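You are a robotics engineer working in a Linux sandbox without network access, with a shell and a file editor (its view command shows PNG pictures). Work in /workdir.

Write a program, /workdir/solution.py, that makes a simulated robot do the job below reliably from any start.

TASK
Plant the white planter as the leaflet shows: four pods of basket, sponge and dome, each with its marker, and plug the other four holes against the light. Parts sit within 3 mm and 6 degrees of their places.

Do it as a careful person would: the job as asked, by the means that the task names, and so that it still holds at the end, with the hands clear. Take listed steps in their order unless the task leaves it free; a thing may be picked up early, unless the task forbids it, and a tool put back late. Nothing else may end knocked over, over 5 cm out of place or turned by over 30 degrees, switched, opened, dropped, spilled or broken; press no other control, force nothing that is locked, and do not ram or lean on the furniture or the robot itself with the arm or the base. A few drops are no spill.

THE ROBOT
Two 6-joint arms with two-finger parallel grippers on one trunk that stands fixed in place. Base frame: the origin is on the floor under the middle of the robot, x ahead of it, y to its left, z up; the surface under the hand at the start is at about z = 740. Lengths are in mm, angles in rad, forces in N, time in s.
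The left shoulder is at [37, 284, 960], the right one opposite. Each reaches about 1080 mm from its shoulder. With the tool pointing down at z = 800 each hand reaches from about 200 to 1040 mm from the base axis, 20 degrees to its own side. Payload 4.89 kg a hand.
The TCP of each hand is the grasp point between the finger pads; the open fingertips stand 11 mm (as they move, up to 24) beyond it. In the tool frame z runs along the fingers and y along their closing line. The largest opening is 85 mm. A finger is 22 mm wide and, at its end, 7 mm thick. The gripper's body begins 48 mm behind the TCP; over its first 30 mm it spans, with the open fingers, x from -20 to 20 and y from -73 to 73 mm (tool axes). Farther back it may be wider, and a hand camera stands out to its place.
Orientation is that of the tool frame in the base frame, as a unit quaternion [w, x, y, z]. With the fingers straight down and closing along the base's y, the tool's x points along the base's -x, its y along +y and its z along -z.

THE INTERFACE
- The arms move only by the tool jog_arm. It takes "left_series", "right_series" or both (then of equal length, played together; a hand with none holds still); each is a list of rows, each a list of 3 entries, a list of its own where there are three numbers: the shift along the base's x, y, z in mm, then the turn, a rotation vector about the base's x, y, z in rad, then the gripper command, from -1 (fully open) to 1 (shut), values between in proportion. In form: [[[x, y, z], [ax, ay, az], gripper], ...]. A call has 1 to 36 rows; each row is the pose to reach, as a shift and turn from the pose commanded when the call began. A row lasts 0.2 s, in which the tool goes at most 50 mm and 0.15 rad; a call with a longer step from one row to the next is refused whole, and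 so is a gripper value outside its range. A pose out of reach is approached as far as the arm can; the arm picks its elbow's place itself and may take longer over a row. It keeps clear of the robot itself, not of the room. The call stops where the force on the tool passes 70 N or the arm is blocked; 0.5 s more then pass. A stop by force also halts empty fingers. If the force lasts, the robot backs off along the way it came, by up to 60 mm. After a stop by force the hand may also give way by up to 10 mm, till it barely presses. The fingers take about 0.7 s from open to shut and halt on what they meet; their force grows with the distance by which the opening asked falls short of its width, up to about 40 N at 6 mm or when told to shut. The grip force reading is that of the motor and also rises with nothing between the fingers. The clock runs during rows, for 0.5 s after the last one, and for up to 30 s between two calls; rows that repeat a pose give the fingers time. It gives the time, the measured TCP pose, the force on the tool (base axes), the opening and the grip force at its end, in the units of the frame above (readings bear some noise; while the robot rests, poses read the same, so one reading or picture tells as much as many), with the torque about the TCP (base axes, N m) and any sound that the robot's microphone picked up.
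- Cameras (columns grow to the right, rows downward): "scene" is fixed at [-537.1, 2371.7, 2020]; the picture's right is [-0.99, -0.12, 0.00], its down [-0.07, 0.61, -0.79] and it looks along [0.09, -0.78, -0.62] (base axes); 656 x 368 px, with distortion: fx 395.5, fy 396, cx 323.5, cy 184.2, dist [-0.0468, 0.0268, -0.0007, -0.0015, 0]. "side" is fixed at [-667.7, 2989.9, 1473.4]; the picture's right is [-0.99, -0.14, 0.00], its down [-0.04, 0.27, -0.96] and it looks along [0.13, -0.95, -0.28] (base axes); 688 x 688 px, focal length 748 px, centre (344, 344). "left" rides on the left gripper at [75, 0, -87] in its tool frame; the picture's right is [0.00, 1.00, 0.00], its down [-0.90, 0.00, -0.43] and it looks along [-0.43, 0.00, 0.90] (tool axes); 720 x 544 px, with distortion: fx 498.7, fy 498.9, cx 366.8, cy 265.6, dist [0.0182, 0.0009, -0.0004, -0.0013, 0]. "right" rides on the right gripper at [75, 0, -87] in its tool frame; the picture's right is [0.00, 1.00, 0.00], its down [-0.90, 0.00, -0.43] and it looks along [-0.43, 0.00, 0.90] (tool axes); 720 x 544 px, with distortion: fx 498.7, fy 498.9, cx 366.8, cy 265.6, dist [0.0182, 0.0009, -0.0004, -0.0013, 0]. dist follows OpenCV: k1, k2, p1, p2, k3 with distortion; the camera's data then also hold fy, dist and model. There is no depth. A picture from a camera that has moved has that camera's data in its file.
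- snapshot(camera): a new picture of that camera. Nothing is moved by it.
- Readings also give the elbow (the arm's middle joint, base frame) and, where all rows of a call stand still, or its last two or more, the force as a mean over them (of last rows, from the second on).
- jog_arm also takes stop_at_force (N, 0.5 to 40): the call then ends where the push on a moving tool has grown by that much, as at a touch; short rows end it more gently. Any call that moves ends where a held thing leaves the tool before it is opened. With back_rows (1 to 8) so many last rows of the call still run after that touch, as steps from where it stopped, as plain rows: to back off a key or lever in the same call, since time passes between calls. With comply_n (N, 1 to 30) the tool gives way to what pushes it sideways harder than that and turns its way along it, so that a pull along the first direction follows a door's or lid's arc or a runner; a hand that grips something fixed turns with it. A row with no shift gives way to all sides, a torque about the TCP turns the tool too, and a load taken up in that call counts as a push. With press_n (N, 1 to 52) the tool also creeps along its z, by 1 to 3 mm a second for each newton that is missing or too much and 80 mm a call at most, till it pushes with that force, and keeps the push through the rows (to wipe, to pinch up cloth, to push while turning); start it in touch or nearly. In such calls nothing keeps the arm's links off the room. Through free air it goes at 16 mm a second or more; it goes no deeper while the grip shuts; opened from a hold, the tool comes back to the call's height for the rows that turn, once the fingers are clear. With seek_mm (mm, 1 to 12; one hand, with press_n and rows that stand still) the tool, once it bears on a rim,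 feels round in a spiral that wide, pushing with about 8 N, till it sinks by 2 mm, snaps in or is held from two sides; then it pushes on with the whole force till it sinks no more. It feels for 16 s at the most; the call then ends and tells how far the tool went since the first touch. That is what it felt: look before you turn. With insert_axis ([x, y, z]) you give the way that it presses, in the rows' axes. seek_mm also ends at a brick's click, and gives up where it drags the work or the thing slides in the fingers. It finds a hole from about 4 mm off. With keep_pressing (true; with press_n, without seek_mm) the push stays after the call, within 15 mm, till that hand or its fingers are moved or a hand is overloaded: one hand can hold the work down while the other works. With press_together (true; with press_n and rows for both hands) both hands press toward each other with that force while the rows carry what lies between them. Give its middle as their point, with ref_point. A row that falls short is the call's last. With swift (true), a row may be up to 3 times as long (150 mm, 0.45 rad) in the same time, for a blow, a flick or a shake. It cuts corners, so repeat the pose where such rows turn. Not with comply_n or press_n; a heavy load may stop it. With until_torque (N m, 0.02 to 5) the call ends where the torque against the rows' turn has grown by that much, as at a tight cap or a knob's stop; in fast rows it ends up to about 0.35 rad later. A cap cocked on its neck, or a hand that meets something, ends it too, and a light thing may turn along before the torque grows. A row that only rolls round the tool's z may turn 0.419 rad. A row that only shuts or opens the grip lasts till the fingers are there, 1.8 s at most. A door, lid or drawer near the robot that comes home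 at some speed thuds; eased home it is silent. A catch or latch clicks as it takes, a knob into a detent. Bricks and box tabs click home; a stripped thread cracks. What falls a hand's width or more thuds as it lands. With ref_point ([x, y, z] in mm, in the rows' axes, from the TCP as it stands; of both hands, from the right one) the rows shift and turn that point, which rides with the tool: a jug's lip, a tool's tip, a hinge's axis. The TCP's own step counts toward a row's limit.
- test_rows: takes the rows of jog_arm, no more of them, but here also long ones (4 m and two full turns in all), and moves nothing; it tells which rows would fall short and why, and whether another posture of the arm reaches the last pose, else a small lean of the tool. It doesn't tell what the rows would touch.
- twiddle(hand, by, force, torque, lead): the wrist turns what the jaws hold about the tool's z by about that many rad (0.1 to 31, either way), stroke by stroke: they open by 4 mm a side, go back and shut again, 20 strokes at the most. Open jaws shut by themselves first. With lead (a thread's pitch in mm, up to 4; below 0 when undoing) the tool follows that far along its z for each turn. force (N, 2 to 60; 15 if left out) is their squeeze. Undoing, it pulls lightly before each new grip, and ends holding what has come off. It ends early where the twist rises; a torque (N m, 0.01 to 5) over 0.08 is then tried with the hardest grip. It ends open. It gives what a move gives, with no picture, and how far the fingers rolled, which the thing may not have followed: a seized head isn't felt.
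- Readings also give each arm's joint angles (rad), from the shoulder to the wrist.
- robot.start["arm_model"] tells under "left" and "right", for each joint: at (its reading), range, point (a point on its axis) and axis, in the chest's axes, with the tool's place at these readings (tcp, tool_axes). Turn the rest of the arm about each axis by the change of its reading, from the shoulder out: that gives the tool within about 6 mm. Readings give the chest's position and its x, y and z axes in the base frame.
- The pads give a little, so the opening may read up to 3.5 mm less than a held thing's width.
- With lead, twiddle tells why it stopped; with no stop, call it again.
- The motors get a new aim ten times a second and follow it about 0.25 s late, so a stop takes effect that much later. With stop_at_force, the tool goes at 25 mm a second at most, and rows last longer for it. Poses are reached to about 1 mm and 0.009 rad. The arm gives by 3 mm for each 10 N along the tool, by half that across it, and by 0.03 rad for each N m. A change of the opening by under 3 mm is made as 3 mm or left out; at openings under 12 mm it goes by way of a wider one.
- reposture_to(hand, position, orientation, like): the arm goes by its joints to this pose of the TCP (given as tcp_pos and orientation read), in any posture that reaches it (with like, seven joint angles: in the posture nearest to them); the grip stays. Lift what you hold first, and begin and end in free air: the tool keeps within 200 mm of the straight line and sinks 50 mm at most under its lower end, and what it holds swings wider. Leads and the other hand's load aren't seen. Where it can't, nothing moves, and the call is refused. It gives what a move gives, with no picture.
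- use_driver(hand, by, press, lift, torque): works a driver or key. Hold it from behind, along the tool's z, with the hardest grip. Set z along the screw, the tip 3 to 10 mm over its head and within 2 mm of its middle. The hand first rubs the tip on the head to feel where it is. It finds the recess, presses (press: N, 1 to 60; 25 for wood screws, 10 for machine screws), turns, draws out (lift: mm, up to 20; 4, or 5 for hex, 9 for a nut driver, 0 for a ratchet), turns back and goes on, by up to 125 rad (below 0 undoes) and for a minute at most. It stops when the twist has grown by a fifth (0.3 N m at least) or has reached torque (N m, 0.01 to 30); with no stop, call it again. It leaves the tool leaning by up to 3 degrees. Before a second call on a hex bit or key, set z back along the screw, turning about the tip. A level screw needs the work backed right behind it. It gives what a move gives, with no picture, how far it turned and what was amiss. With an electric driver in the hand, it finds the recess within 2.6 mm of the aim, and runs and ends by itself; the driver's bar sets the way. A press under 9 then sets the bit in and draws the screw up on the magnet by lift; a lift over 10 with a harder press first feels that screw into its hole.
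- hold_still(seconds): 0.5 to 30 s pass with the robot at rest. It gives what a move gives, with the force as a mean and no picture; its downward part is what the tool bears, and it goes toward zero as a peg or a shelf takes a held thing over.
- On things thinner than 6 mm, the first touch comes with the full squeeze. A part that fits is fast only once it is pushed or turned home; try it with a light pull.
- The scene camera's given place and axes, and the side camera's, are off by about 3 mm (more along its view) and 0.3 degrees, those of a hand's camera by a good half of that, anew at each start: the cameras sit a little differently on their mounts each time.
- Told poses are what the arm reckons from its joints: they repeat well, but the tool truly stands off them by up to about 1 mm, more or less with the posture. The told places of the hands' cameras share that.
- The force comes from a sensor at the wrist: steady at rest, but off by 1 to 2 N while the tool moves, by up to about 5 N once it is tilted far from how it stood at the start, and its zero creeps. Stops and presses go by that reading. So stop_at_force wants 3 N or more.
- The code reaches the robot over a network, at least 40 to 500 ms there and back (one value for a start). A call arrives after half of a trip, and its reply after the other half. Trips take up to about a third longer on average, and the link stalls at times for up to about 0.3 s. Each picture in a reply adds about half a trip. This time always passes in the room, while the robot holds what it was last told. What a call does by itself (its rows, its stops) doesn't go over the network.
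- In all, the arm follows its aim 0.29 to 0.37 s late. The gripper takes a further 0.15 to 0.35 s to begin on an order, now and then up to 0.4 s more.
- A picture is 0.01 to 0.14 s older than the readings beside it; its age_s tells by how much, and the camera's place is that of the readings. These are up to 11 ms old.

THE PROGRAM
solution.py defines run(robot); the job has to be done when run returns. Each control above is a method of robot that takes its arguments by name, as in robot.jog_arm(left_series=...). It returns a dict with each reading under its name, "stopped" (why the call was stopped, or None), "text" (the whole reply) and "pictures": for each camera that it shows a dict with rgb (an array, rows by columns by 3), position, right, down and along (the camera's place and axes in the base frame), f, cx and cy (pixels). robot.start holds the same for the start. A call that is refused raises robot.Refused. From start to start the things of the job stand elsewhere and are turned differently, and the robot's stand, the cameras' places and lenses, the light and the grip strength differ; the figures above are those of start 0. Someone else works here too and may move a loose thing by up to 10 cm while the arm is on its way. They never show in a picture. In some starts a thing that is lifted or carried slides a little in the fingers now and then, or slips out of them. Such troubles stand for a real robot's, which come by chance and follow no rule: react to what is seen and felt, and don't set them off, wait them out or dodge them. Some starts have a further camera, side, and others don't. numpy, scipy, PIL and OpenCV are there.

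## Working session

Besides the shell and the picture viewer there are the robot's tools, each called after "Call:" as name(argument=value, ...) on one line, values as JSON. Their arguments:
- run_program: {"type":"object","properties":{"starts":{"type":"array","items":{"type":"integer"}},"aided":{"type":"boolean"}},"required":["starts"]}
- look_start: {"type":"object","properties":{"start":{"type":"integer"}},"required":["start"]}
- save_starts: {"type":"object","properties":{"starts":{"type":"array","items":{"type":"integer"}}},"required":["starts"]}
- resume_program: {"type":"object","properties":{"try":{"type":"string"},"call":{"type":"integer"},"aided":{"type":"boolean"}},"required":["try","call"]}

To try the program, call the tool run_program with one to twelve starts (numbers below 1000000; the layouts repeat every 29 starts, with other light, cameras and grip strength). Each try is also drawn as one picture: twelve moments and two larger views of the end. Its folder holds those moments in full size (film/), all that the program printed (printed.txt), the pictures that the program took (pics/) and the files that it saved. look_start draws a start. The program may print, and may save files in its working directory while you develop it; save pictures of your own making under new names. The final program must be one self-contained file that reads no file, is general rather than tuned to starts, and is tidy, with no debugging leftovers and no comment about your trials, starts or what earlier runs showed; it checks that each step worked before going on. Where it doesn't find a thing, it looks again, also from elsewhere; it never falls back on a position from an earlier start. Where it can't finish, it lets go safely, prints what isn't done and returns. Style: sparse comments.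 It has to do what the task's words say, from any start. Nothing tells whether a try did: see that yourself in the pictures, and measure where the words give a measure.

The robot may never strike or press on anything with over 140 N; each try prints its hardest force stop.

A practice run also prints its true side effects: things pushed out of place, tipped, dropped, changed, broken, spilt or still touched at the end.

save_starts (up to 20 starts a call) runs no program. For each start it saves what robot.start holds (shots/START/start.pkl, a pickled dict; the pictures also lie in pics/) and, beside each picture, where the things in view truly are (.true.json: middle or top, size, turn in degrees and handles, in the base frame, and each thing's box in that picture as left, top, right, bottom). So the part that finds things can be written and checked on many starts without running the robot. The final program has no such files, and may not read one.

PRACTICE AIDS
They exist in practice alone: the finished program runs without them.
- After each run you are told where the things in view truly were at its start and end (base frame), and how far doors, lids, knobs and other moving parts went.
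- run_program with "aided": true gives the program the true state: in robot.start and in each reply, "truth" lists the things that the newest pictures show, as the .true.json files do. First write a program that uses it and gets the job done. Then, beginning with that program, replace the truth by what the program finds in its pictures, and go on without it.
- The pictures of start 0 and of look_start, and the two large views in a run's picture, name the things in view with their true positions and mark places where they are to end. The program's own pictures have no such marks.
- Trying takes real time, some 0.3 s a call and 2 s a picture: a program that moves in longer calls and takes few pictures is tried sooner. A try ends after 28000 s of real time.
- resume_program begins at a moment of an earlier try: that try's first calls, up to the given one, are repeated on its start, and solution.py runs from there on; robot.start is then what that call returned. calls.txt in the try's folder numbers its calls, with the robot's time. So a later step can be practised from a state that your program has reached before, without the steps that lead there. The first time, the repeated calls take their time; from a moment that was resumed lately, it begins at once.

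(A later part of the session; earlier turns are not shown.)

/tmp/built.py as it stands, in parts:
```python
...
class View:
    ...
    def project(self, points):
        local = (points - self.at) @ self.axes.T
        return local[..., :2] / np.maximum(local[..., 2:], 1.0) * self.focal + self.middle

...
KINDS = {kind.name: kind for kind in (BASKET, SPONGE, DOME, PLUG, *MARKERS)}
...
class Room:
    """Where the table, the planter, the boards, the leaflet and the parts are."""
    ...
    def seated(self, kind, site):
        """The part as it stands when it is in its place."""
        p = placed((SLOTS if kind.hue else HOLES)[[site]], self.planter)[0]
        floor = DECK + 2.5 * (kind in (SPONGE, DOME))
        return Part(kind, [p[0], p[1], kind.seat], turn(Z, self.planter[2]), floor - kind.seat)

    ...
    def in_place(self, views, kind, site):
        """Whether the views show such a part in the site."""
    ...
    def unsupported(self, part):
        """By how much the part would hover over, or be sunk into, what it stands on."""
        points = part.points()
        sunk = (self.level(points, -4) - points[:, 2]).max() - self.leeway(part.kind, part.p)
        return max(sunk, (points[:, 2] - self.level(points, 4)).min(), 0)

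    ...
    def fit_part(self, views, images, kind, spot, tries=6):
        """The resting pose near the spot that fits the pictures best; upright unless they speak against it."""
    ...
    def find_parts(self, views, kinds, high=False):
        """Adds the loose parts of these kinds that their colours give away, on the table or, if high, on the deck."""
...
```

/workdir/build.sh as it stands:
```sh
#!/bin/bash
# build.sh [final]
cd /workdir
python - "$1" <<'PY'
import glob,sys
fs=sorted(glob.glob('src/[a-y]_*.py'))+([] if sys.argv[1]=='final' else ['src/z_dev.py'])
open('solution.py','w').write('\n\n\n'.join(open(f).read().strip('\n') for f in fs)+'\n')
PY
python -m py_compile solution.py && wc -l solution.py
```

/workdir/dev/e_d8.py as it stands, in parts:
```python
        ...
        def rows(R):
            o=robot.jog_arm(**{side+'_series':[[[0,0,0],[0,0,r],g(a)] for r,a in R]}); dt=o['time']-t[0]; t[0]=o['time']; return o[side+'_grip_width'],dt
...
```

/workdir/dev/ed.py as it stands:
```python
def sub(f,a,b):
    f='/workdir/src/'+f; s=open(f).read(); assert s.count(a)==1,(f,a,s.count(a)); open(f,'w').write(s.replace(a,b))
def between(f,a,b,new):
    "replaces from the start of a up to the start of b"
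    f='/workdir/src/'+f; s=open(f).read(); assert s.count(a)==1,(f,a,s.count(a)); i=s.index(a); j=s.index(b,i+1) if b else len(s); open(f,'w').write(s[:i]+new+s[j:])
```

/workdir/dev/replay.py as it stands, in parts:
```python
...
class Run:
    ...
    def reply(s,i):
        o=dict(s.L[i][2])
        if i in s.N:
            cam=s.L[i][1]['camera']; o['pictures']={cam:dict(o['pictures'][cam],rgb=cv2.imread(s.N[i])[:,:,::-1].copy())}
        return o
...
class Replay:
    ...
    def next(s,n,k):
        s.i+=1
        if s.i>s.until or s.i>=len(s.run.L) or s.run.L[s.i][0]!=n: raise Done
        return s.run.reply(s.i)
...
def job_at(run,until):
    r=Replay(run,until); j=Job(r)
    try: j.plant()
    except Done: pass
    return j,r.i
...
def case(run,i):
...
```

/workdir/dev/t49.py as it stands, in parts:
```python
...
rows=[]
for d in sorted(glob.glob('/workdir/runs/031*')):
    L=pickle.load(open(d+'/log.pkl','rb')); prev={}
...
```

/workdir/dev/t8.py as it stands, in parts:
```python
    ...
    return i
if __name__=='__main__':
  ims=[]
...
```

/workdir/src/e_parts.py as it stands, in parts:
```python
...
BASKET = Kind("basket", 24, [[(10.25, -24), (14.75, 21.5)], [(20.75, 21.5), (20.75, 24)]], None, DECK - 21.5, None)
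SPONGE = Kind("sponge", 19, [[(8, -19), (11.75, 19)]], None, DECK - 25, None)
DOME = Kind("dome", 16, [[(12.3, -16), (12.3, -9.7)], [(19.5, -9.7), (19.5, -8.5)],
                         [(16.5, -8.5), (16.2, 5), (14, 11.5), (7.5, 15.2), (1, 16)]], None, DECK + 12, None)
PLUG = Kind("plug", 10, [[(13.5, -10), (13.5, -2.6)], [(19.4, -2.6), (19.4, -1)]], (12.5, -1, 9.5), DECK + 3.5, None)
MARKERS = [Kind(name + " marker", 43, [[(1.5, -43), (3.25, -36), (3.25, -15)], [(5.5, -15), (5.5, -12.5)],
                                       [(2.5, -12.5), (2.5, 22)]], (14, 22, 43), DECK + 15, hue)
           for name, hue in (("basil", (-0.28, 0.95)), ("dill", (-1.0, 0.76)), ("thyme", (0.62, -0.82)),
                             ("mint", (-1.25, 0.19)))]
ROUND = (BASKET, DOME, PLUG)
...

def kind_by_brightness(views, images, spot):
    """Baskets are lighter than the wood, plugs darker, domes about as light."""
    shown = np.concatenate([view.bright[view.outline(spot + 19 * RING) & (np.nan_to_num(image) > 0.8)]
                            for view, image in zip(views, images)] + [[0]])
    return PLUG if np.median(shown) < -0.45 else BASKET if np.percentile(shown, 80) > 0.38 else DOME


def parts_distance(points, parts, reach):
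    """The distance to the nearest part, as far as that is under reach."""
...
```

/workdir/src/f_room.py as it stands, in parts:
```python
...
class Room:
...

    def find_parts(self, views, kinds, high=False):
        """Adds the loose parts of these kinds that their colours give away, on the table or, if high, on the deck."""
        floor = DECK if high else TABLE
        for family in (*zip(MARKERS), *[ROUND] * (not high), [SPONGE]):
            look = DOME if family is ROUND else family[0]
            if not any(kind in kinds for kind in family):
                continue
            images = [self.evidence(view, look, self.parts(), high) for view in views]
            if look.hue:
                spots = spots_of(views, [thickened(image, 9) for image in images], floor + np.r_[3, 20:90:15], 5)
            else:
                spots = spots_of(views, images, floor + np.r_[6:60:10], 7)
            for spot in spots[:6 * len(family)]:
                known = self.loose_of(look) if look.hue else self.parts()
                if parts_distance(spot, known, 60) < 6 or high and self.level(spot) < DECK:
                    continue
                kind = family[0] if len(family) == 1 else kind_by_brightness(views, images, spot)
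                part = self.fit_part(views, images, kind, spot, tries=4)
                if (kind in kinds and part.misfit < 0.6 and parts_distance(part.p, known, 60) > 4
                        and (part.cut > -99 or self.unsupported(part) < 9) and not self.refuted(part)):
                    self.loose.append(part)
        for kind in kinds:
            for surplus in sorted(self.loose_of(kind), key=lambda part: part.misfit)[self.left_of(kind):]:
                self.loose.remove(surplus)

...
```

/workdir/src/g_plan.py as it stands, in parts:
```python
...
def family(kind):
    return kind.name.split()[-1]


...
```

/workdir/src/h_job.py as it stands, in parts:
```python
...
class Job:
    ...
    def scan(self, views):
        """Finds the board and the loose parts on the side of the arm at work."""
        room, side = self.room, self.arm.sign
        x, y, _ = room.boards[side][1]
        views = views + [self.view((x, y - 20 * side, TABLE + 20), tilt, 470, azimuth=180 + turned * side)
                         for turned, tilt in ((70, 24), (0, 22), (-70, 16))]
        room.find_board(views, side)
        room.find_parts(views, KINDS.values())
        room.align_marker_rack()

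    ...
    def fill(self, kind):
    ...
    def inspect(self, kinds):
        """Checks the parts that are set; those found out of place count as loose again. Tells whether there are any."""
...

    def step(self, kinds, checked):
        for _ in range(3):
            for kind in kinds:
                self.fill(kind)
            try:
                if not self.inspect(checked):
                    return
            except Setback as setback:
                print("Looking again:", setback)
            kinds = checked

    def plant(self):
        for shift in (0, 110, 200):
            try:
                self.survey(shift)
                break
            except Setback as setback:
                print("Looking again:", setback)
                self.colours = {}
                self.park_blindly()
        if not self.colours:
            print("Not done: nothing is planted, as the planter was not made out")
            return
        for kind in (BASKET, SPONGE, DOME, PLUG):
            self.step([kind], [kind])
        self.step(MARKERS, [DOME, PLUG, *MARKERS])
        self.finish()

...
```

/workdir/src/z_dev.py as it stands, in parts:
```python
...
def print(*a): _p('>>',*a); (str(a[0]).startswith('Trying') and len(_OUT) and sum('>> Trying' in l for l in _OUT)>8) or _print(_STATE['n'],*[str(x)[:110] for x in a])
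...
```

View /workdir/pics/m.png

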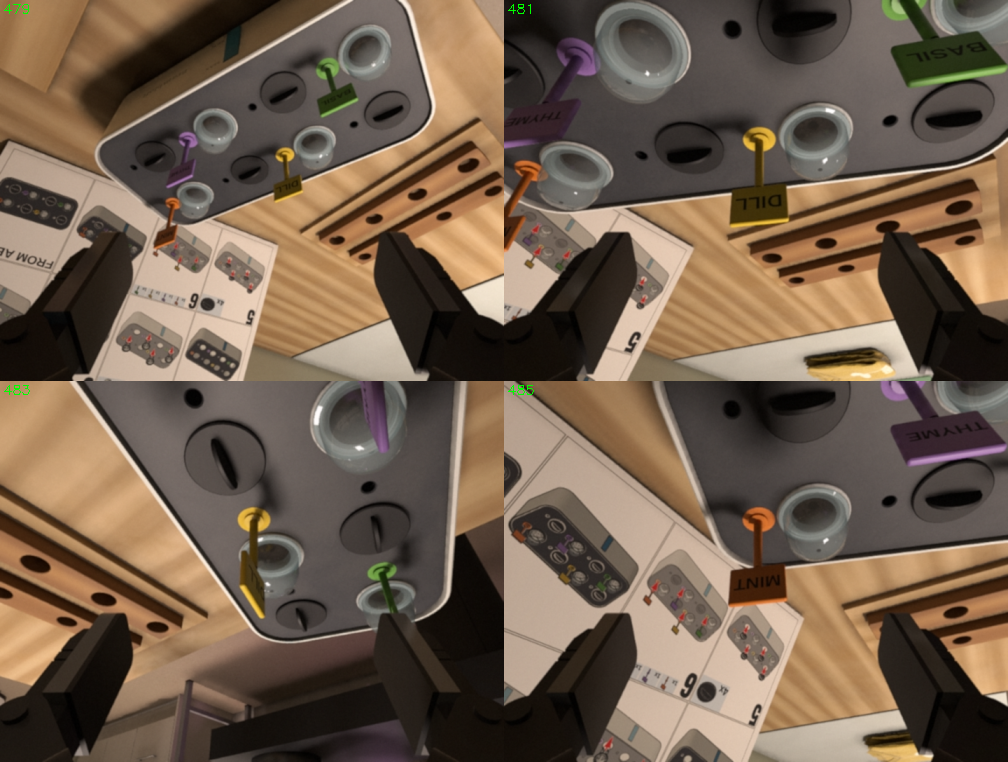

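```bash
cd /workdir && sed -n 1,60p dev/replay.py | cut -c1-200; cat dev/pics.py | head -20 | cut -c1-200
```

```text
import sys,glob,pickle,json,numpy as np,cv2
sys.path.insert(0,'/workdir/dev')
import lib
from lib import *
class Run:
    def __init__(s,name):
        s.dir=glob.glob('/workdir/runs/%s*'%name)[0]; s.L=pickle.load(open(s.dir+'/log.pkl','rb'))
        F=sorted([x for x in glob.glob(s.dir+'/pics/*.png') if not x.split('/')[-1].startswith('000')],key=lambda x:int(x.split('/')[-1].split('_')[0]))
        s.N=dict(zip([i for i,l in enumerate(s.L) if l[0]=='snapshot'],F))
    def reply(s,i):
        o=dict(s.L[i][2])
        if i in s.N:
            cam=s.L[i][1]['camera']; o['pictures']={cam:dict(o['pictures'][cam],rgb=cv2.imread(s.N[i])[:,:,::-1].copy())}
        return o
    def truth(s,i):
        while not s.L[i][2].get('truth'): i-=1
        return s.L[i][2]['truth']
    def state(s,i):
        "job state saved by the dev hooks at or before call i"
        S=pickle.load(open(s.dir+'/states.pkl','rb')); return S[max(k for k in S if k<=i)]
class Done(BaseException): pass
class Replay:
    Refused=RuntimeError
    def __init__(s,run,until=10**9): s.run=run; s.start=run.L[0][2]; s.i=0; s.until=until
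    def next(s,n,k):
        s.i+=1
        if s.i>s.until or s.i>=len(s.run.L) or s.run.L[s.i][0]!=n: raise Done
        return s.run.reply(s.i)
    def jog_arm(s,**k): return s.next('jog_arm',k)
    def snapshot(s,**k): return s.next('snapshot',k)
def job_at(run,until):
    r=Replay(run,until); j=Job(r)
    try: j.plant()
    except Done: pass
    return j,r.i
def view_at(run,j,i):
    k=i
    cam=run.L[i][1]['camera']; arm=getattr(j,cam)
    while run.L[k][0]=='snapshot': k-=1
    arm.read(run.L[k][2]); r=Replay(run); r.i=i-1; arm.robot=r
    return arm.look()
def part_of(t): return t and Part(KINDS[t[0]],t[1],t[2],t[3])
def case(run,i):
    "job, arm and view as they were at snapshot i, built with the present code"
    if not hasattr(run,'S'): run.S=pickle.load(open(run.dir+'/states.pkl','rb'))
    s=run.S[i]; j=Job(Replay(run)); r=j.room=Room.__new__(Room)
    r.planter,r.table,r.leaflet,r.set=s['planter'],s['table'],s['leaflet'],set(s['set']); j.colours=s['colours']; r.decoys=[]
    r.boards={k:(BASKET_BOARD if k>0 else DOME_BOARD,p) for k,p in s['boards'].items()}; r.loose=[part_of(t) for t in s['loose']]
    for a in(j.left,j.right):
        a.mount_error,a.wood,h,a.asked=s['arms'][a.name]; a.held=part_of(h)
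    v=view_at(run,j,i); v.arm.p,v.arm.R=v.tool
    return j,v.arm,v
def snaps(run,inside):
    if not hasattr(run,'S'): run.S=pickle.load(open(run.dir+'/states.pkl','rb'))
    return [i for i,s in run.S.items() if s and inside in s['stack']]
def true_of(run,i,q):
    T=run.L[i][2].get('truth') or []; T=T['things'] if isinstance(T,dict) else T
    c=[t for t in T if q.kind.name.split()[0] in t['name'] and 'board' not in t['name'] and norm(q.p-t['centre'])<45]
    return min(c,key=lambda t:norm(q.p-t['centre'])) if c else None
def group(run,i,fn):
import cv2,glob,sys,numpy as np
# pics.py run cols scale calls(comma) [x0 y0 x1 y1]; calls = call numbers of snapshots (nth snapshot matched through log)
import pickle
run=glob.glob(f'/workdir/runs/{sys.argv[1]}*')[0]; cols=int(sys.argv[2]); sc=float(sys.argv[3])
F=sorted([x for x in glob.glob(run+'/pics/*.png') if not x.split('/')[-1].startswith('000')],key=lambda x:int(x.split('/')[-1].split('_')[0]))
L=pickle.load(open(run+'/log.pkl','rb')); N=dict(zip([i for i,l in enumerate(L) if l[0]=='snapshot'],F))
box=[int(v) for v in sys.argv[5:9]] if len(sys.argv)>5 else [0,0,720,544]
im=[]
for c in sys.argv[4].split(','):
    x=N[max(n for n in N if n<=int(c))]
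    a=cv2.imread(x)[box[1]:box[3],box[0]:box[2]]
    a=cv2.resize(a,None,fx=sc,fy=sc,interpolation=cv2.INTER_AREA if sc<1 else cv2.INTER_CUBIC)
    cv2.putText(a,c,(3,13),0,.45,(0,255,0),1); im.append(a)
while len(im)%cols: im.append(im[0]*0)
cv2.imwrite('/workdir/pics/m.png',np.vstack([np.hstack(im[i:i+cols]) for i in range(0,len(im),cols)]))
```

```bash
cd /workdir && cat > dev/t51.py <<'E'
from replay import *
run=Run('040_start150'); ims=[]
for i in (463,465,485,488):
    i=max(k for k in run.N if k<=i)
    j,arm,v=case(run,i); r=j.room; kind=KINDS['mint marker']; q=r.seated(kind,7)
    rgb=run.reply(i)['pictures'][arm.name]['rgb'][:,:,::-1].copy()
    c=v.project(q.p+15*Z).astype(int); S=4; x0,y0=c[0]-55,c[1]-75
    im=cv2.resize(rgb[y0:y0+150,x0:x0+110],None,fx=S,fy=S,interpolation=cv2.INTER_CUBIC)
    for pc in q.pieces:
        h=cv2.convexHull(((v.project(q.p+pc@q.R.T)-[x0,y0]+.5)*S).astype(np.int32)); cv2.polylines(im,[h],True,(0,255,0),1)
    ims.append(im); r.set.discard((kind.name,7)); r.loose=[]; r.in_place([v],kind,7); print(i,r._dbg,r.planter.round(1))
cv2.imwrite('/workdir/pics/m.png',cv2.resize(np.hstack(ims),None,fx=.7,fy=.7))
E
cd dev && python t51.py
```

```text
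462 0.55 [655.3 -23.3 -19.6]
465 0.85 [655.3 -23.3 -19.6]
485 0.61 [655.6 -23.4 -19.6]
488 0.91 [655.6 -23.4 -19.6]
```

View /workdir/pics/m.png

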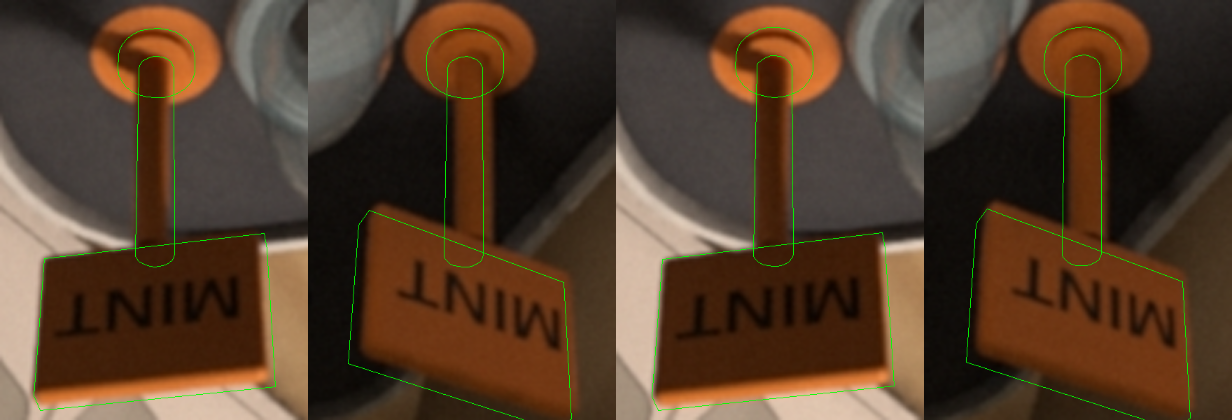

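```bash
cd /workdir && grep -E "scan right" runs/040_start153/dev.txt | cut -c1-420; grep -n -E "look_around right|searched|Trying|examine dome" runs/040_start153/dev.txt | cut -c1-110 | head -24; python dev/pics.py 040_start153 3 0.55 19,21,23
```

```text
[23 42] scan right [ 511. -327.  -86.] dome(372,-165 t0 m0.14) plug(547,-333 t0 m0.09) dome(471,-264 t0 m0.08) plug(376,-303 t0 m0.06) bask(545,-184 t159 m0.14) plug(475,-336 t0 m0.07) plug(619,-329 t0 m0.08) dome(615,-256 t0 m0.08) mint(622,-395 t0 m0.21) thym(551,-399 t0 m0.18) dill(479,-403 t0 m0.21) basi(407,-407 t0 m0.18)
72:[233 538] examine dome [371.9, -165.1, 756.0] t0 az0 m0.14 
78:[251 580] examine dome [471.7, -263.6, 765.0] t0 az0 m0.10 
84:[269 617] examine dome [615.4, -255.5, 765.0] t0 az0 m0.05 
93:[290 662] look_around right [520.   1. 832.] 18s plug(547,-333 t0 m0.09) plug(376,-303 t0 m0.06) plug(475,-
97:[296 682] look_around right [520.  81. 832.] 20s plug(547,-333 t0 m0.09) plug(376,-303 t0 m0.06) plug(475,-
101:[302 705] look_around right [519. -79. 832.] 20s plug(547,-333 t0 m0.09) plug(376,-303 t0 m0.06) plug(475,
102:[309 730] look_around right [396.  92. 740.] 12s plug(547,-333 t0 m0.09) plug(376,-303 t0 m0.06) plug(475,
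103:[316 744] look_around right [644. -90. 740.] 10s plug(547,-333 t0 m0.09) plug(376,-303 t0 m0.06) plug(475,
104:[323 761] look_around right [646.  90. 740.] 10s plug(547,-333 t0 m0.09) plug(376,-303 t0 m0.06) plug(475,
105:[330 777] look_around right [394. -88. 740.] 11s plug(547,-333 t0 m0.09) plug(376,-303 t0 m0.06) plug(475,
106:[337 793] look_around right [388. -84. 740.] 9s plug(547,-333 t0 m0.09) plug(376,-303 t0 m0.06) plug(475,-
107:[344 808] look_around right [388. 106. 740.] 8s plug(547,-333 t0 m0.09) plug(376,-303 t0 m0.06) plug(475,-
109:[359 842] look_around right [ 518. -204.  740.] 8s plug(547,-333 t0 m0.09) plug(376,-303 t0 m0.06) plug(47
110:[366 857] look_around right [ 578. -274.  740.] 9s plug(547,-333 t0 m0.09) plug(376,-303 t0 m0.06) plug(47
112:[383 898] look_around right [ 388. -274.  740.] 8s plug(547,-333 t0 m0.09) plug(376,-303 t0 m0.06) plug(47
114:[399 939] look_around right [ 768. -274.  740.] 9s plug(547,-333 t0 m0.09) plug(376,-303 t0 m0.06) plug(47
115:[407 958] look_around right [ 578. -464.  740.] 9s plug(547,-333 t0 m0.09) plug(376,-303 t0 m0.06) plug(47
116:[413 970] look_around right [ 388. -464.  740.] 7s plug(547,-333 t0 m0.09) plug(376,-303 t0 m0.06) plug(47
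117:[421 989] searched dome [520.   1. 832.] inf lacking 1
121:[427 1002] look_around right [520.   2. 832.] 21s plug(547,-333 t0 m0.09) plug(376,-303 t0 m0.06) plug(475
125:[433 1027] look_around right [521.  82. 832.] 26s plug(547,-333 t0 m0.09) plug(376,-303 t0 m0.06) plug(475
129:[439 1054] look_around right [519. -78. 832.] 21s plug(547,-333 t0 m0.09) plug(376,-303 t0 m0.06) plug(475
130:[446 1080] look_around right [396.  93. 740.] 11s plug(547,-333 t0 m0.09) plug(376,-303 t0 m0.06) plug(475
131:[453 1094] look_around right [644. -89. 740.] 7s plug(547,-333 t0 m0.09) plug(376,-303 t0 m0.06) plug(475,
```

View /workdir/pics/m.png

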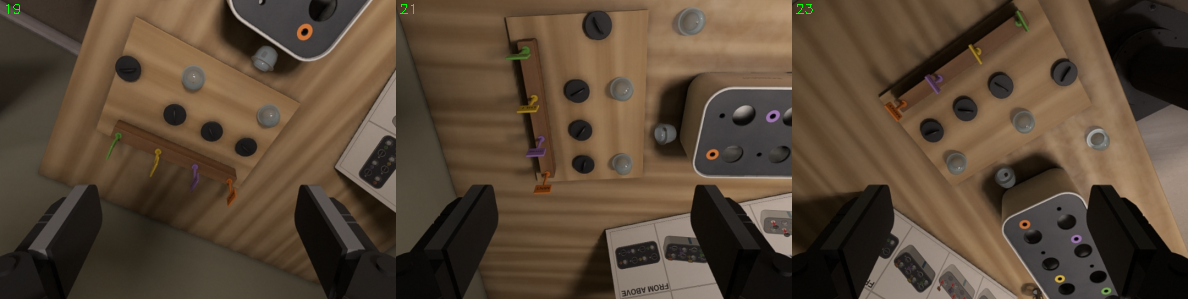

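```bash
cd /workdir && sed -n 60,75p dev/replay.py | cut -c1-220; sed -n 325,358p src/e_parts.py; cat > dev/t52.py <<'E'
from replay import *
import replay,lib,multiprocessing as mp
def one(name):
    run=Run(name); rows=[]; G=Room.find_parts.__globals__; f=G['kind_by_brightness']; st={}
    g=Room.find_parts
    def fp(room,*a,**k): st['room']=room; return g(room,*a,**k)
    Room.find_parts=fp
    def kb(views,images,spot):
        k=f(views,images,spot); r=st['room']; fits=[r.fit_part(views,images,q,spot,tries=4) for q in ROUND]
        rows.append((name[-3:],spot.round(),k.name,[(q.misfit,0 if q.cut>-99 else r.unsupported(q),q.tilt) for q in fits])); return k
    G['kind_by_brightness']=kb
    job_at(run,38); return rows
if __name__=='__main__':
    names=[d.split('/')[-1] for d in sorted(glob.glob('/workdir/runs/040*')+glob.glob('/workdir/runs/031*'))]
    with mp.Pool(min(8,mp.cpu_count()),maxtasksperchild=1) as P: R=sum(P.map(one,names,1),[])
    pickle.dump(R,open('/tmp/t52.pkl','wb')); N=['basket','dome','plug']; print(len(R))
    for n,spot,k,F in R:
        c=[m+.015*max(u-2,0) for m,u,t in F]; i=N.index(k)
        if np.argmin(c)!=i and min(c)<.6: print(n,spot,k,np.round(F,2).tolist())
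E
nproc; cd dev && time OMP_NUM_THREADS=1 python t52.py | head -40
```

```text
def group(run,i,fn):
    "job and the views of the run of snapshots inside fn that ends at or before call i"
    S=[k for k in snaps(run,fn) if k<=i]; ks=[S[-1]]
    for k in S[-2::-1]:
        if ks[0]-k<=3 and len(ks)<(4 if fn=='examine' else 3): ks.insert(0,k)
        else: break
    j,arm,_=case(run,ks[0]); j.arm=arm
    return j,[view_at(run,j,k) for k in ks],ks

def spots_of(views, images, levels, size):
    """Places, the plainest first, at which all views show something of about this size."""
    volume = []
    for z in levels:
        points = np.dstack([GROUND, np.full(GROUND.shape[:2], z)])
        values = np.array([sample(image, view.project(points)) for view, image in zip(views, images)])
        agreed = np.nansum(values, axis=0) / np.maximum(np.isfinite(values).sum(axis=0) + 0.3, 2.3)
        volume.append(blur(agreed.astype(np.float32) ** 2, size / CELL))
    volume = np.array(volume)
    peaks = np.argwhere((volume == ndimage.maximum_filter(volume, (9, 5, 5))) & (volume > 0.25))
    return [np.r_[GROUND[i, j], levels[k]] for k, i, j in sorted(peaks, key=lambda peak: -volume[tuple(peak)])]


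def thickened(image, size):
    return cv2.dilate(np.nan_to_num(image), np.ones((size, size))) + 0 * image


def kind_by_brightness(views, images, spot):
    """Baskets are lighter than the wood, plugs darker, domes about as light."""
    shown = np.concatenate([view.bright[view.outline(spot + 19 * RING) & (np.nan_to_num(image) > 0.8)]
                            for view, image in zip(views, images)] + [[0]])
    return PLUG if np.median(shown) < -0.45 else BASKET if np.percentile(shown, 80) > 0.38 else DOME


def parts_distance(points, parts, reach):
    """The distance to the nearest part, as far as that is under reach."""
    flat = np.reshape(points, (-1, 3))
    result = np.full(len(flat), float(reach))
    for part in parts:
        near = ((flat - part.p) ** 2).sum(axis=1) < (reach + part.kind.half + 10) ** 2
        if near.any():
            result[near] = np.minimum(result[near], part.distance(flat[near]))
    return result.reshape(np.shape(points)[:-1])
2
220
140 [ 668. -196.  756.] dome [[0.11, 3.13, 170.14], [0.13, 1.35, 140.98], [0.15, 0.0, 15.71]]
140 [832. 160. 746.] dome [[0.42, 0.0, 0.0], [0.61, 5.16, 178.99], [0.54, 0.01, 78.47]]
143 [ 744. -276.  756.] dome [[0.1, 2.11, 156.2], [0.1, 0.0, 0.0], [0.12, 0.25, 157.03]]
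143 [ 524. -256.  756.] dome [[0.11, 2.52, 170.94], [0.12, 0.0, 0.0], [0.16, 0.0, 0.0]]
143 [784. 144. 766.] basket [[0.31, 16.0, 0.0], [0.3, 0.0, 108.93], [0.39, 0.0, 0.0]]
144 [ 612. -188.  756.] dome [[0.09, 5.88, 167.62], [0.13, 2.7, 0.0], [0.13, 0.0, 17.43]]
145 [ 600. -248.  756.] dome [[0.1, 0.0, 178.53], [0.1, 0.0, 0.0], [0.11, 0.0, 0.0]]
145 [ 492. -168.  756.] dome [[0.13, 0.0, 165.24], [0.15, 0.0, 0.0], [0.18, 0.55, 159.68]]
153 [ 556. -184.  756.] basket [[0.14, 5.87, 159.03], [0.12, 0.0, 0.0], [0.09, 0.01, 28.45]]
153 [ 372. -164.  766.] dome [[0.12, 0.0, 166.21], [0.14, 0.0, 0.0], [0.15, 0.0, 20.47]]
154 [672. 100. 746.] dome [[0.21, 0.0, 0.0], [0.43, 3.77, 176.99], [0.4, 0.12, 89.69]]
161 [ 680. -264.  766.] dome [[0.09, 0.0, 168.19], [0.12, 0.0, 0.0], [0.14, 0.4, 161.96]]
161 [796. 116. 746.] dome [[0.28, 0.0, 102.9], [0.37, 2.83, 124.86], [0.39, 0.03, 31.77]]
163 [ 640. -188.  756.] dome [[0.09, 0.0, 165.44], [0.12, 0.0, 20.7], [0.14, 0.0, 18.08]]
163 [ 564. -200.  766.] dome [[0.09, 0.0, 173.49], [0.12, 0.0, 0.0], [0.15, 0.0, 0.0]]
163 [748. 120. 776.] dome [[0.36, 0.0, 0.0], [0.4, 29.71, 51.61], [0.45, 29.45, 90.23]]
164 [ 408. -112.  756.] dome [[0.23, 3.3, 162.44], [0.17, 0.0, 0.0], [0.15, 2.02, 40.33]]
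real	4m3.451s
user	7m51.439s
sys	0m6.717s
```

```bash
cd /workdir/dev && python - <<'E'
from ed import *
sub('e_parts.py','''def kind_by_brightness(views, images, spot):
    """Baskets are lighter than the wood, plugs darker, domes about as light."""''','''def kinds_by_brightness(views, images, spot):
    """The round kinds, the likeliest first: baskets are lighter than the wood, plugs darker, domes about as light."""''')
sub('e_parts.py','''    return PLUG if np.median(shown) < -0.45 else BASKET if np.percentile(shown, 80) > 0.38 else DOME
''','''    if np.median(shown) < -0.45:
        return PLUG, DOME, BASKET
    return (BASKET, DOME, PLUG) if np.percentile(shown, 80) > 0.38 else (DOME, BASKET, PLUG)
''')
sub('f_room.py','''    def find_parts(self, views, kinds, high=False):
        """Adds the loose parts of these kinds that their colours give away, on the table or, if high, on the deck."""''','''    def find_parts(self, views, kinds, high=False, side=0):
        """Adds the loose parts of these kinds that their colours give away.

        They are sought on the deck if high, else on the table, or only on that side of the planter."""''')
sub('f_room.py','''            for spot in spots[:6 * len(family)]:
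''','''            for spot in [spot for spot in spots if (spot[1] - self.planter[1]) * side >= 0][:6 * len(family)]:
''')
sub('f_room.py','''                kind = family[0] if len(family) == 1 else kind_by_brightness(views, images, spot)
                part = self.fit_part(views, images, kind, spot, tries=4)
                if (kind in kinds and part.misfit < 0.6 and parts_distance(part.p, known, 60) > 4
''','''                likely = family if len(family) == 1 else kinds_by_brightness(views, images, spot)
                part = self.fit_part(views, images, next(kind for kind in likely if kind in kinds), spot, tries=4)
                if (part.misfit < (0.6 if part.kind is likely[0] else 0.26) and parts_distance(part.p, known, 60) > 4
''')
sub('h_job.py','''        room.find_parts(views, KINDS.values())
''','''        room.find_parts(views, (BASKET, SPONGE) if side > 0 else (DOME, PLUG, *MARKERS), side=side)
''')
between('h_job.py','    def step(self, kinds, checked):','    def plant(self):','''    def step(self, kinds, checked):
        """Sets these kinds of part, then looks the checked kinds over and mends what is amiss."""
        for kind in kinds:
            self.fill(kind)
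        for _ in range(3):
            try:
                if not self.inspect(checked):
                    return
            except Setback as setback:
                print("Looking again:", setback)
            for kind in checked:
                self.fill(kind)

''')
E
cd .. && ./build.sh && grep -n -B3 -A5 "no longer" runs/040_start148/dev.txt | grep -v -E "deck|rims" | cut -c1-170; grep -n -B3 -A5 "no longer" runs/040_start164/dev.txt | cut -c1-170;  grep -n -B2 -A6 "met some" runs/040_start163/dev.txt | cut -c1-170
```

```text
2035 solution.py
76-[239 542] release dome [696.2, -63.5, 844.5] t0 az-180 m0.00 F [0.3, -0.1, 1.0] w33.5
77-[245 554] examine dome [744.9, -242.7, 765.0] t0 az0 m0.13 
78-[245 554] plan c0.2 w32.4 open32 tool tilt 0 lean 0 twist -4 site 0 0.9s
79:[250 566] >> Trying again: the dome is no longer where it was
80-[250 566] searched dome [ 746. -244.  765.] 230 lacking 0
81-[254 574] examine dome [817.7, -242.2, 765.0] t0 az0 m0.05 
82-[254 574] plan c0.2 w32.4 open32 tool tilt 0 lean 0 twist -3 site 0 0.4s
83-[272 613] took ask33.0 w33.2 f2.3 [ 0.5  0.  19.3]
84-[274 615] held [-0. -0. -0.] rot0.0 
--
94-[321 721] held [-0. -0.  0.] rot0.0 
96-[325 730] release dome [663.7, 77.6, 844.9] t0 az-145 m0.00 F [0.1, 0.0, 2.0] w33.2
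97:[338 759] >> Trying again: the dome is no longer where it was
98-[344 772] look_around right [ 745. -243.  765.] 8s dome(673,-264 t0 m0.11) plug(544,-308 t0 m0.10) plug(746,-317 t0 m0.10) plug(818,-317 t0 m0.11) plug(674,-317 t0 m0.
99-[344 772] searched dome [ 745. -243.  765.] 230 lacking 0
100-[348 782] examine dome [673.4, -264.0, 765.0] t0 az0 m0.12 
101-[348 782] plan c0.2 w32.4 open32 tool tilt 0 lean 0 twist -2 site 4 0.1s
102-[356 801] took ask33.6 w33.5 f1.3 [ 0.8  0.  18.8]
100-[319 749] release dome [475.1, 35.9, 843.8] t0 az-128 m0.00 F [-0.6, 0.8, 3.3] w33.2
101-[327 768] examine dome [413.9, -162.7, 756.0] t0 az0 m0.10 
102-[327 768] plan c0.2 w32.4 open32 tool tilt 0 lean 0 twist -18 site 7 0.2s
103:[332 778] >> Trying again: the dome is no longer where it was
104-[332 778] searched dome [ 414. -150.  762.] 230 lacking 0
105:[340 800] >> Trying again: the dome is no longer where it was
106-[346 815] look_around right [ 414. -163.  756.] 9s plug(544,-316 t0 m0.09) plug(472,-316 t0 m0.08) plug(388,-315 t0 m0.07) plug(615,-316 t0 m0.09) mint(616,-383 t0 m0
107-[352 829] look_around right [ 394. -105.  740.] 8s plug(544,-316 t0 m0.09) plug(472,-316 t0 m0.08) plug(388,-315 t0 m0.07) plug(615,-316 t0 m0.09) mint(616,-383 t0 m0
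108-[359 844] look_around right [ 384. -274.  740.] 9s dome(491,-118 t0 m0.10) plug(544,-316 t0 m0.09) plug(472,-316 t0 m0.08) plug(388,-315 t0 m0.07) plug(615,-316 t0 m0
109-[359 844] searched dome [ 414. -163.  756.] 230 lacking 0
110-[364 859] examine dome [492.7, -117.4, 756.0] t0 az0 m0.17 
85-[268 602] plan c0.2 w32.4 open32 tool tilt 0 lean 0 twist -4 site 0 0.2s
86-[285 634]    stopped: stopped in row 10 (right hand): the force on the tool changed by as mu
87:[285 634] >> Trying again: the fingers met something on the way to the dome
88-[287 638] searched dome [ 717. -243.  765.] 230 lacking 0
89-[293 650] examine dome [640.3, -188.1, 759.0] t28 az85 m0.08 
90-[293 650] plan c1.9 w32.4 open32 tool tilt 2 lean 30 twist 76 site 3 0.3s
91-[301 669] took ask33.6 w33.2 f2.0 [ 5.8 -0.  21.6]
92-[303 672] held [ 0.  0. -0.] rot0.0 
93-[305 677] deck [0.03 0.11 0.01] 55
```

```bash
cd /workdir; ls; wc -l src/*.py; cat build.sh
```

```text
__pycache__
build.sh
dev
pics
runs
shots
solution.py
src
src_bak5
start0
tab.py
    68 src/a_base.py
   173 src/b_arm.py
   130 src/c_view.py
   185 src/d_fixtures.py
   360 src/e_parts.py
   337 src/f_room.py
   247 src/g_plan.py
   436 src/h_job.py
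    87 src/z_dev.py
  2023 total
#!/bin/bash
# build.sh [final]
cd /workdir
python - "$1" <<'PY'
import glob,sys
fs=sorted(glob.glob('src/[a-y]_*.py'))+([] if sys.argv[1]=='final' else ['src/z_dev.py'])
open('solution.py','w').write('\n\n\n'.join(open(f).read().strip('\n') for f in fs)+'\n')
PY
python -m py_compile solution.py && wc -l solution.py
```

```bash
cd /workdir; cat src/a_base.py src/b_arm.py
```

```text
"""Plants the white planter as its leaflet shows: baskets, sponges, domes, plugs, markers."""
import contextlib
import copy
import functools
import itertools
from collections import namedtuple

import cv2
import numpy as np
from scipy import ndimage
from scipy.spatial.transform import Rotation

X, Y, Z = np.eye(3)
TABLE = 740.0


def unit(v):
    v = np.asarray(v, float)
    return v / np.maximum(np.linalg.norm(v, axis=-1, keepdims=True), 1e-9)


def norm(v):
    return float(np.linalg.norm(v))


def turn(axis, degrees):
    return Rotation.from_rotvec(unit(axis) * np.radians(degrees)).as_matrix()


def heading(degrees):
    return np.array([np.cos(np.radians(degrees)), np.sin(np.radians(degrees)), 0.0])


def leaning(azimuth, tilt):
    """The direction that leans by tilt from straight up, toward azimuth."""
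    return heading(azimuth) * np.sin(np.radians(tilt)) + Z * np.cos(np.radians(tilt))


def angle(a, b):
    return float(np.degrees(np.arccos(np.clip(unit(a) @ unit(b), -1, 1))))


def across(axis):
    """Two unit vectors square to axis and to each other."""
    u = unit(np.cross(Y if abs(axis[1]) < 0.9 else X, axis))
    return u, np.cross(axis, u)


def tool_axes(z, y):
    z = unit(z)
    y = unit(y - z * (y @ z))
    return np.column_stack([np.cross(y, z), y, z])


def upright_tool(yaw=0.0):
    return tool_axes(-Z, heading(yaw + 90))


def circle(n):
    t = np.arange(n) * 2 * np.pi / n
    return np.column_stack([np.cos(t), np.sin(t), np.zeros(n)])


def sphere(n):
    """Directions spread evenly, from straight up to straight down."""
    return np.array([leaning(137.508 * k, np.degrees(np.arccos(1 - (2 * k + 1) / n))) for k in range(n)])


# ---------------------------------------------------------------- arms

Posture = namedtuple("Posture", "reach twist side joints")
CAMERA_AT = np.array([75.0, 0.0, -87.3])


def finger_reach(opening):
    """How far the fingertips stand beyond the TCP."""
    return float(np.sqrt(57.15 ** 2 - (opening / 2 - 4.9) ** 2) - 32.3)


def camera_turn(picture):
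    return Rotation.from_matrix([picture[k] for k in ("right", "down", "along")]).as_matrix()


class Setback(Exception):
    """A step did not work out and has to be tried afresh."""


class Arm:
    UPPER, FORE, OFFSET, WRIST, HAND = 425.0, 392.0, 134.0, 100.0, 242.0
    MAX_TWIST = 165.0

    def __init__(self, robot, name):
        self.robot, self.name = robot, name
        self.sign = 1 if name == "left" else -1
        start = robot.start
        self.base = np.add(start["chest position"], start["arm_model"][name]["point"][0])
        self.read(start)
        self.p, self.R, self.asked = self.at, self.axes, 85.0
        self.camera_axes = camera_turn(start["pictures"][name]) @ self.axes
        self.mount_error, self.wood, self.held = np.zeros(6), None, None
        self.rest = np.array([420.0, 420.0 * self.sign, 1120.0])

    def read(self, reply):
        w, x, y, z = reply[self.name + "_orientation"]
        self.at = np.array(reply[self.name + "_tcp_pos"], float)
        self.axes = Rotation.from_quat([x, y, z, w]).as_matrix()
        self.opening = reply[self.name + "_grip_width"]
        self.squeeze = reply[self.name + "_gripper_force"]
        self.force = np.array(reply[self.name + "_force"], float)

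    def wrist_axes(self, p, z):
        wrist = p - self.HAND * z
        d = wrist - self.base
        swing = np.arcsin(np.clip(self.sign * self.OFFSET / np.hypot(d[0], d[1]), -1, 1))
        side = heading(np.degrees(np.arctan2(d[1], d[0]) + swing) + 90)
        return wrist, side, unit(np.cross(z, side))

    def posture(self, p, R):
        """Where the links lie with the tool at this pose, elbow up."""
        z = R[:, 2]
        wrist, side, bend = self.wrist_axes(p, z)
        twist = np.degrees(np.arctan2(R[:, 0] @ np.cross(z, bend), -R[:, 0] @ bend))
        knuckle = wrist - self.WRIST * bend
        span = knuckle + self.sign * self.OFFSET * side - self.base
        reach = norm(span)
        along = min((self.UPPER ** 2 - self.FORE ** 2 + reach ** 2) / (2 * reach), self.UPPER)
        rise = np.sqrt(self.UPPER ** 2 - along ** 2)
        elbow = self.base + span / reach * along + np.cross(span / reach, side) * rise
        end = self.base + span
        return Posture(reach, twist, side, np.array([wrist, knuckle, end, (end + elbow) / 2, elbow]))

    def reaches(self, p, R):
        posture = self.posture(p, R)
        return (240 < posture.reach < 795 and abs(posture.twist) < self.MAX_TWIST
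                and abs(posture.side @ R[:, 2]) < 0.94)

    def way(self, p0, R0, p1, R1, step=45.0):
        """Poses along a straight line, the wrist turning the way that its joints allow."""
        twist0, twist1 = self.posture(p0, R0).twist, self.posture(p1, R1).twist
        sweep = angle(R0[:, 2], R1[:, 2])
        same = norm(R1 - R0) < 0.05
        n = int(max(norm(p1 - p0) / step, 0 if same else (abs(twist1 - twist0) + sweep) / 7.5)) + 1
        while True:
            poses = []
            for t in np.arange(1, n + 1) / n:
                p = p0 + t * (p1 - p0)
                z = unit((1 - t) * R0[:, 2] + t * R1[:, 2])
                bend = turn(-z, twist0 + t * (twist1 - twist0)) @ self.wrist_axes(p, z)[2]
                poses.append((p, R1 if same else tool_axes(z, np.cross(bend, z))))
            turns = np.array([R0] + [R for _, R in poses])
            if np.linalg.norm(np.diff(turns, axis=0), axis=(1, 2)).max() < 0.135 * np.sqrt(2):
                return poses
            n += max(1, n // 5)

    def play(self, poses, settle=1, **options):
        """Runs through these poses; gives the reason if the robot stopped before their end."""
        poses = list(poses) + [poses[-1]] * settle
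        grip = float(np.clip(1 - self.asked / 42.5, -1, 1))
        while poses:
            rows = []
            for p, R in poses[:36]:
                rotation = Rotation.from_matrix(R @ self.R.T).as_rotvec()
                if norm(rotation) > 2.0:
                    break
                rows.append([(p - self.p).tolist(), rotation.tolist(), grip])
            try:
                reply = self.robot.jog_arm(**{self.name + "_series": rows}, **options)
            except self.robot.Refused as refusal:
                raise Setback(f"a move was refused: {refusal}") from None
            self.read(reply)
            self.p, self.R = poses[len(rows) - 1]
            poses = poses[len(rows):]
            off = norm(self.at - self.p) > 6 or norm(self.axes - self.R) > 0.06
            if reply["stopped"] or (off and not poses):
                self.p, self.R = self.at, self.axes
                return reply["stopped"] or "fell short"
        self.p = (self.p + self.at) / 2
        self.R = Rotation.from_matrix(np.array([self.R, self.axes])).mean().as_matrix()
        return None

    def slide(self, shift, step, **options):
        """A straight move without turning."""
        n = int(norm(shift) / step) + 1
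        return self.play([(self.p + shift * t / n, self.R) for t in range(1, n + 1)], **options)

    def home_in(self, p, R, step, **options):
        """A short straight move to this pose, reckoned from where the tool truly is."""
        shift, rotation = p - self.at, Rotation.from_matrix(R @ self.axes.T).as_rotvec()
        n = int(max(norm(shift) / step, norm(rotation) / 0.07)) + 1
        return self.play([(self.p + shift * t, Rotation.from_rotvec(rotation * t).as_matrix() @ self.R)
                          for t in np.arange(1, n + 1) / n], **options)

    def set_opening(self, opening):
        if opening != self.asked:
            self.asked = opening
            if self.play([(self.p, self.R)]):
                self.play([(self.p, self.R)])

    def set_gap(self, gap):
        """Brings the empty fingers to this very opening; they move in coarse steps, so it may take a few goes."""
        for i, detour in enumerate((85, 85, 22.5, 50.3, 0, 85, 41.6, 15.2, 62.4, 85)):
            self.set_opening(detour)
            self.set_opening(gap - 0.3 + 0.15 * (i % 3))
            if -0.4 - 0.1 * max(i - 4, 0) < self.opening - gap < 0.4:
                break
        self.ease()

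    def nip(self):
        """Closes by the least step that the fingers can make."""
        self.set_opening(self.opening - 2.5)
        self.ease()

    def ease(self):
        """Asks for a little more than the fingers have: that moves nothing, but keeps them from pressing harder."""
        self.asked = self.opening + 1.1

    def grips(self):
        for _ in range(3):
            if self.squeeze < 0.35:
                self.read(self.robot.hold_still(seconds=0.5))
        return self.squeeze > 0.35 and (self.asked > 0 or self.opening > 1.2)

    def look(self):
        picture = self.robot.snapshot(camera=self.name)["pictures"][self.name]
        self.axes = camera_turn(picture).T @ self.camera_axes
        return View(self, picture)

    def carried(self, p, R):
        """The held part with the tool at this pose."""
        return self.held.moved(p + R @ self.held.p, R @ self.held.R)

    def viewpoint(self, target, toward_camera, distance, yaw=0.0, above=0.0):
        """The tool pose that has the target so many degrees above the picture's middle."""
        sight = -unit(toward_camera)
        right = unit(heading(yaw + 90) - sight * (sight @ heading(yaw + 90)))
        along = turn(right, -above) @ sight
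        R = np.column_stack([right, np.cross(along, right), along]) @ self.camera_axes
        R = tool_axes(R[:, 2], R[:, 1])
        return target - sight * distance - R @ CAMERA_AT, R
```

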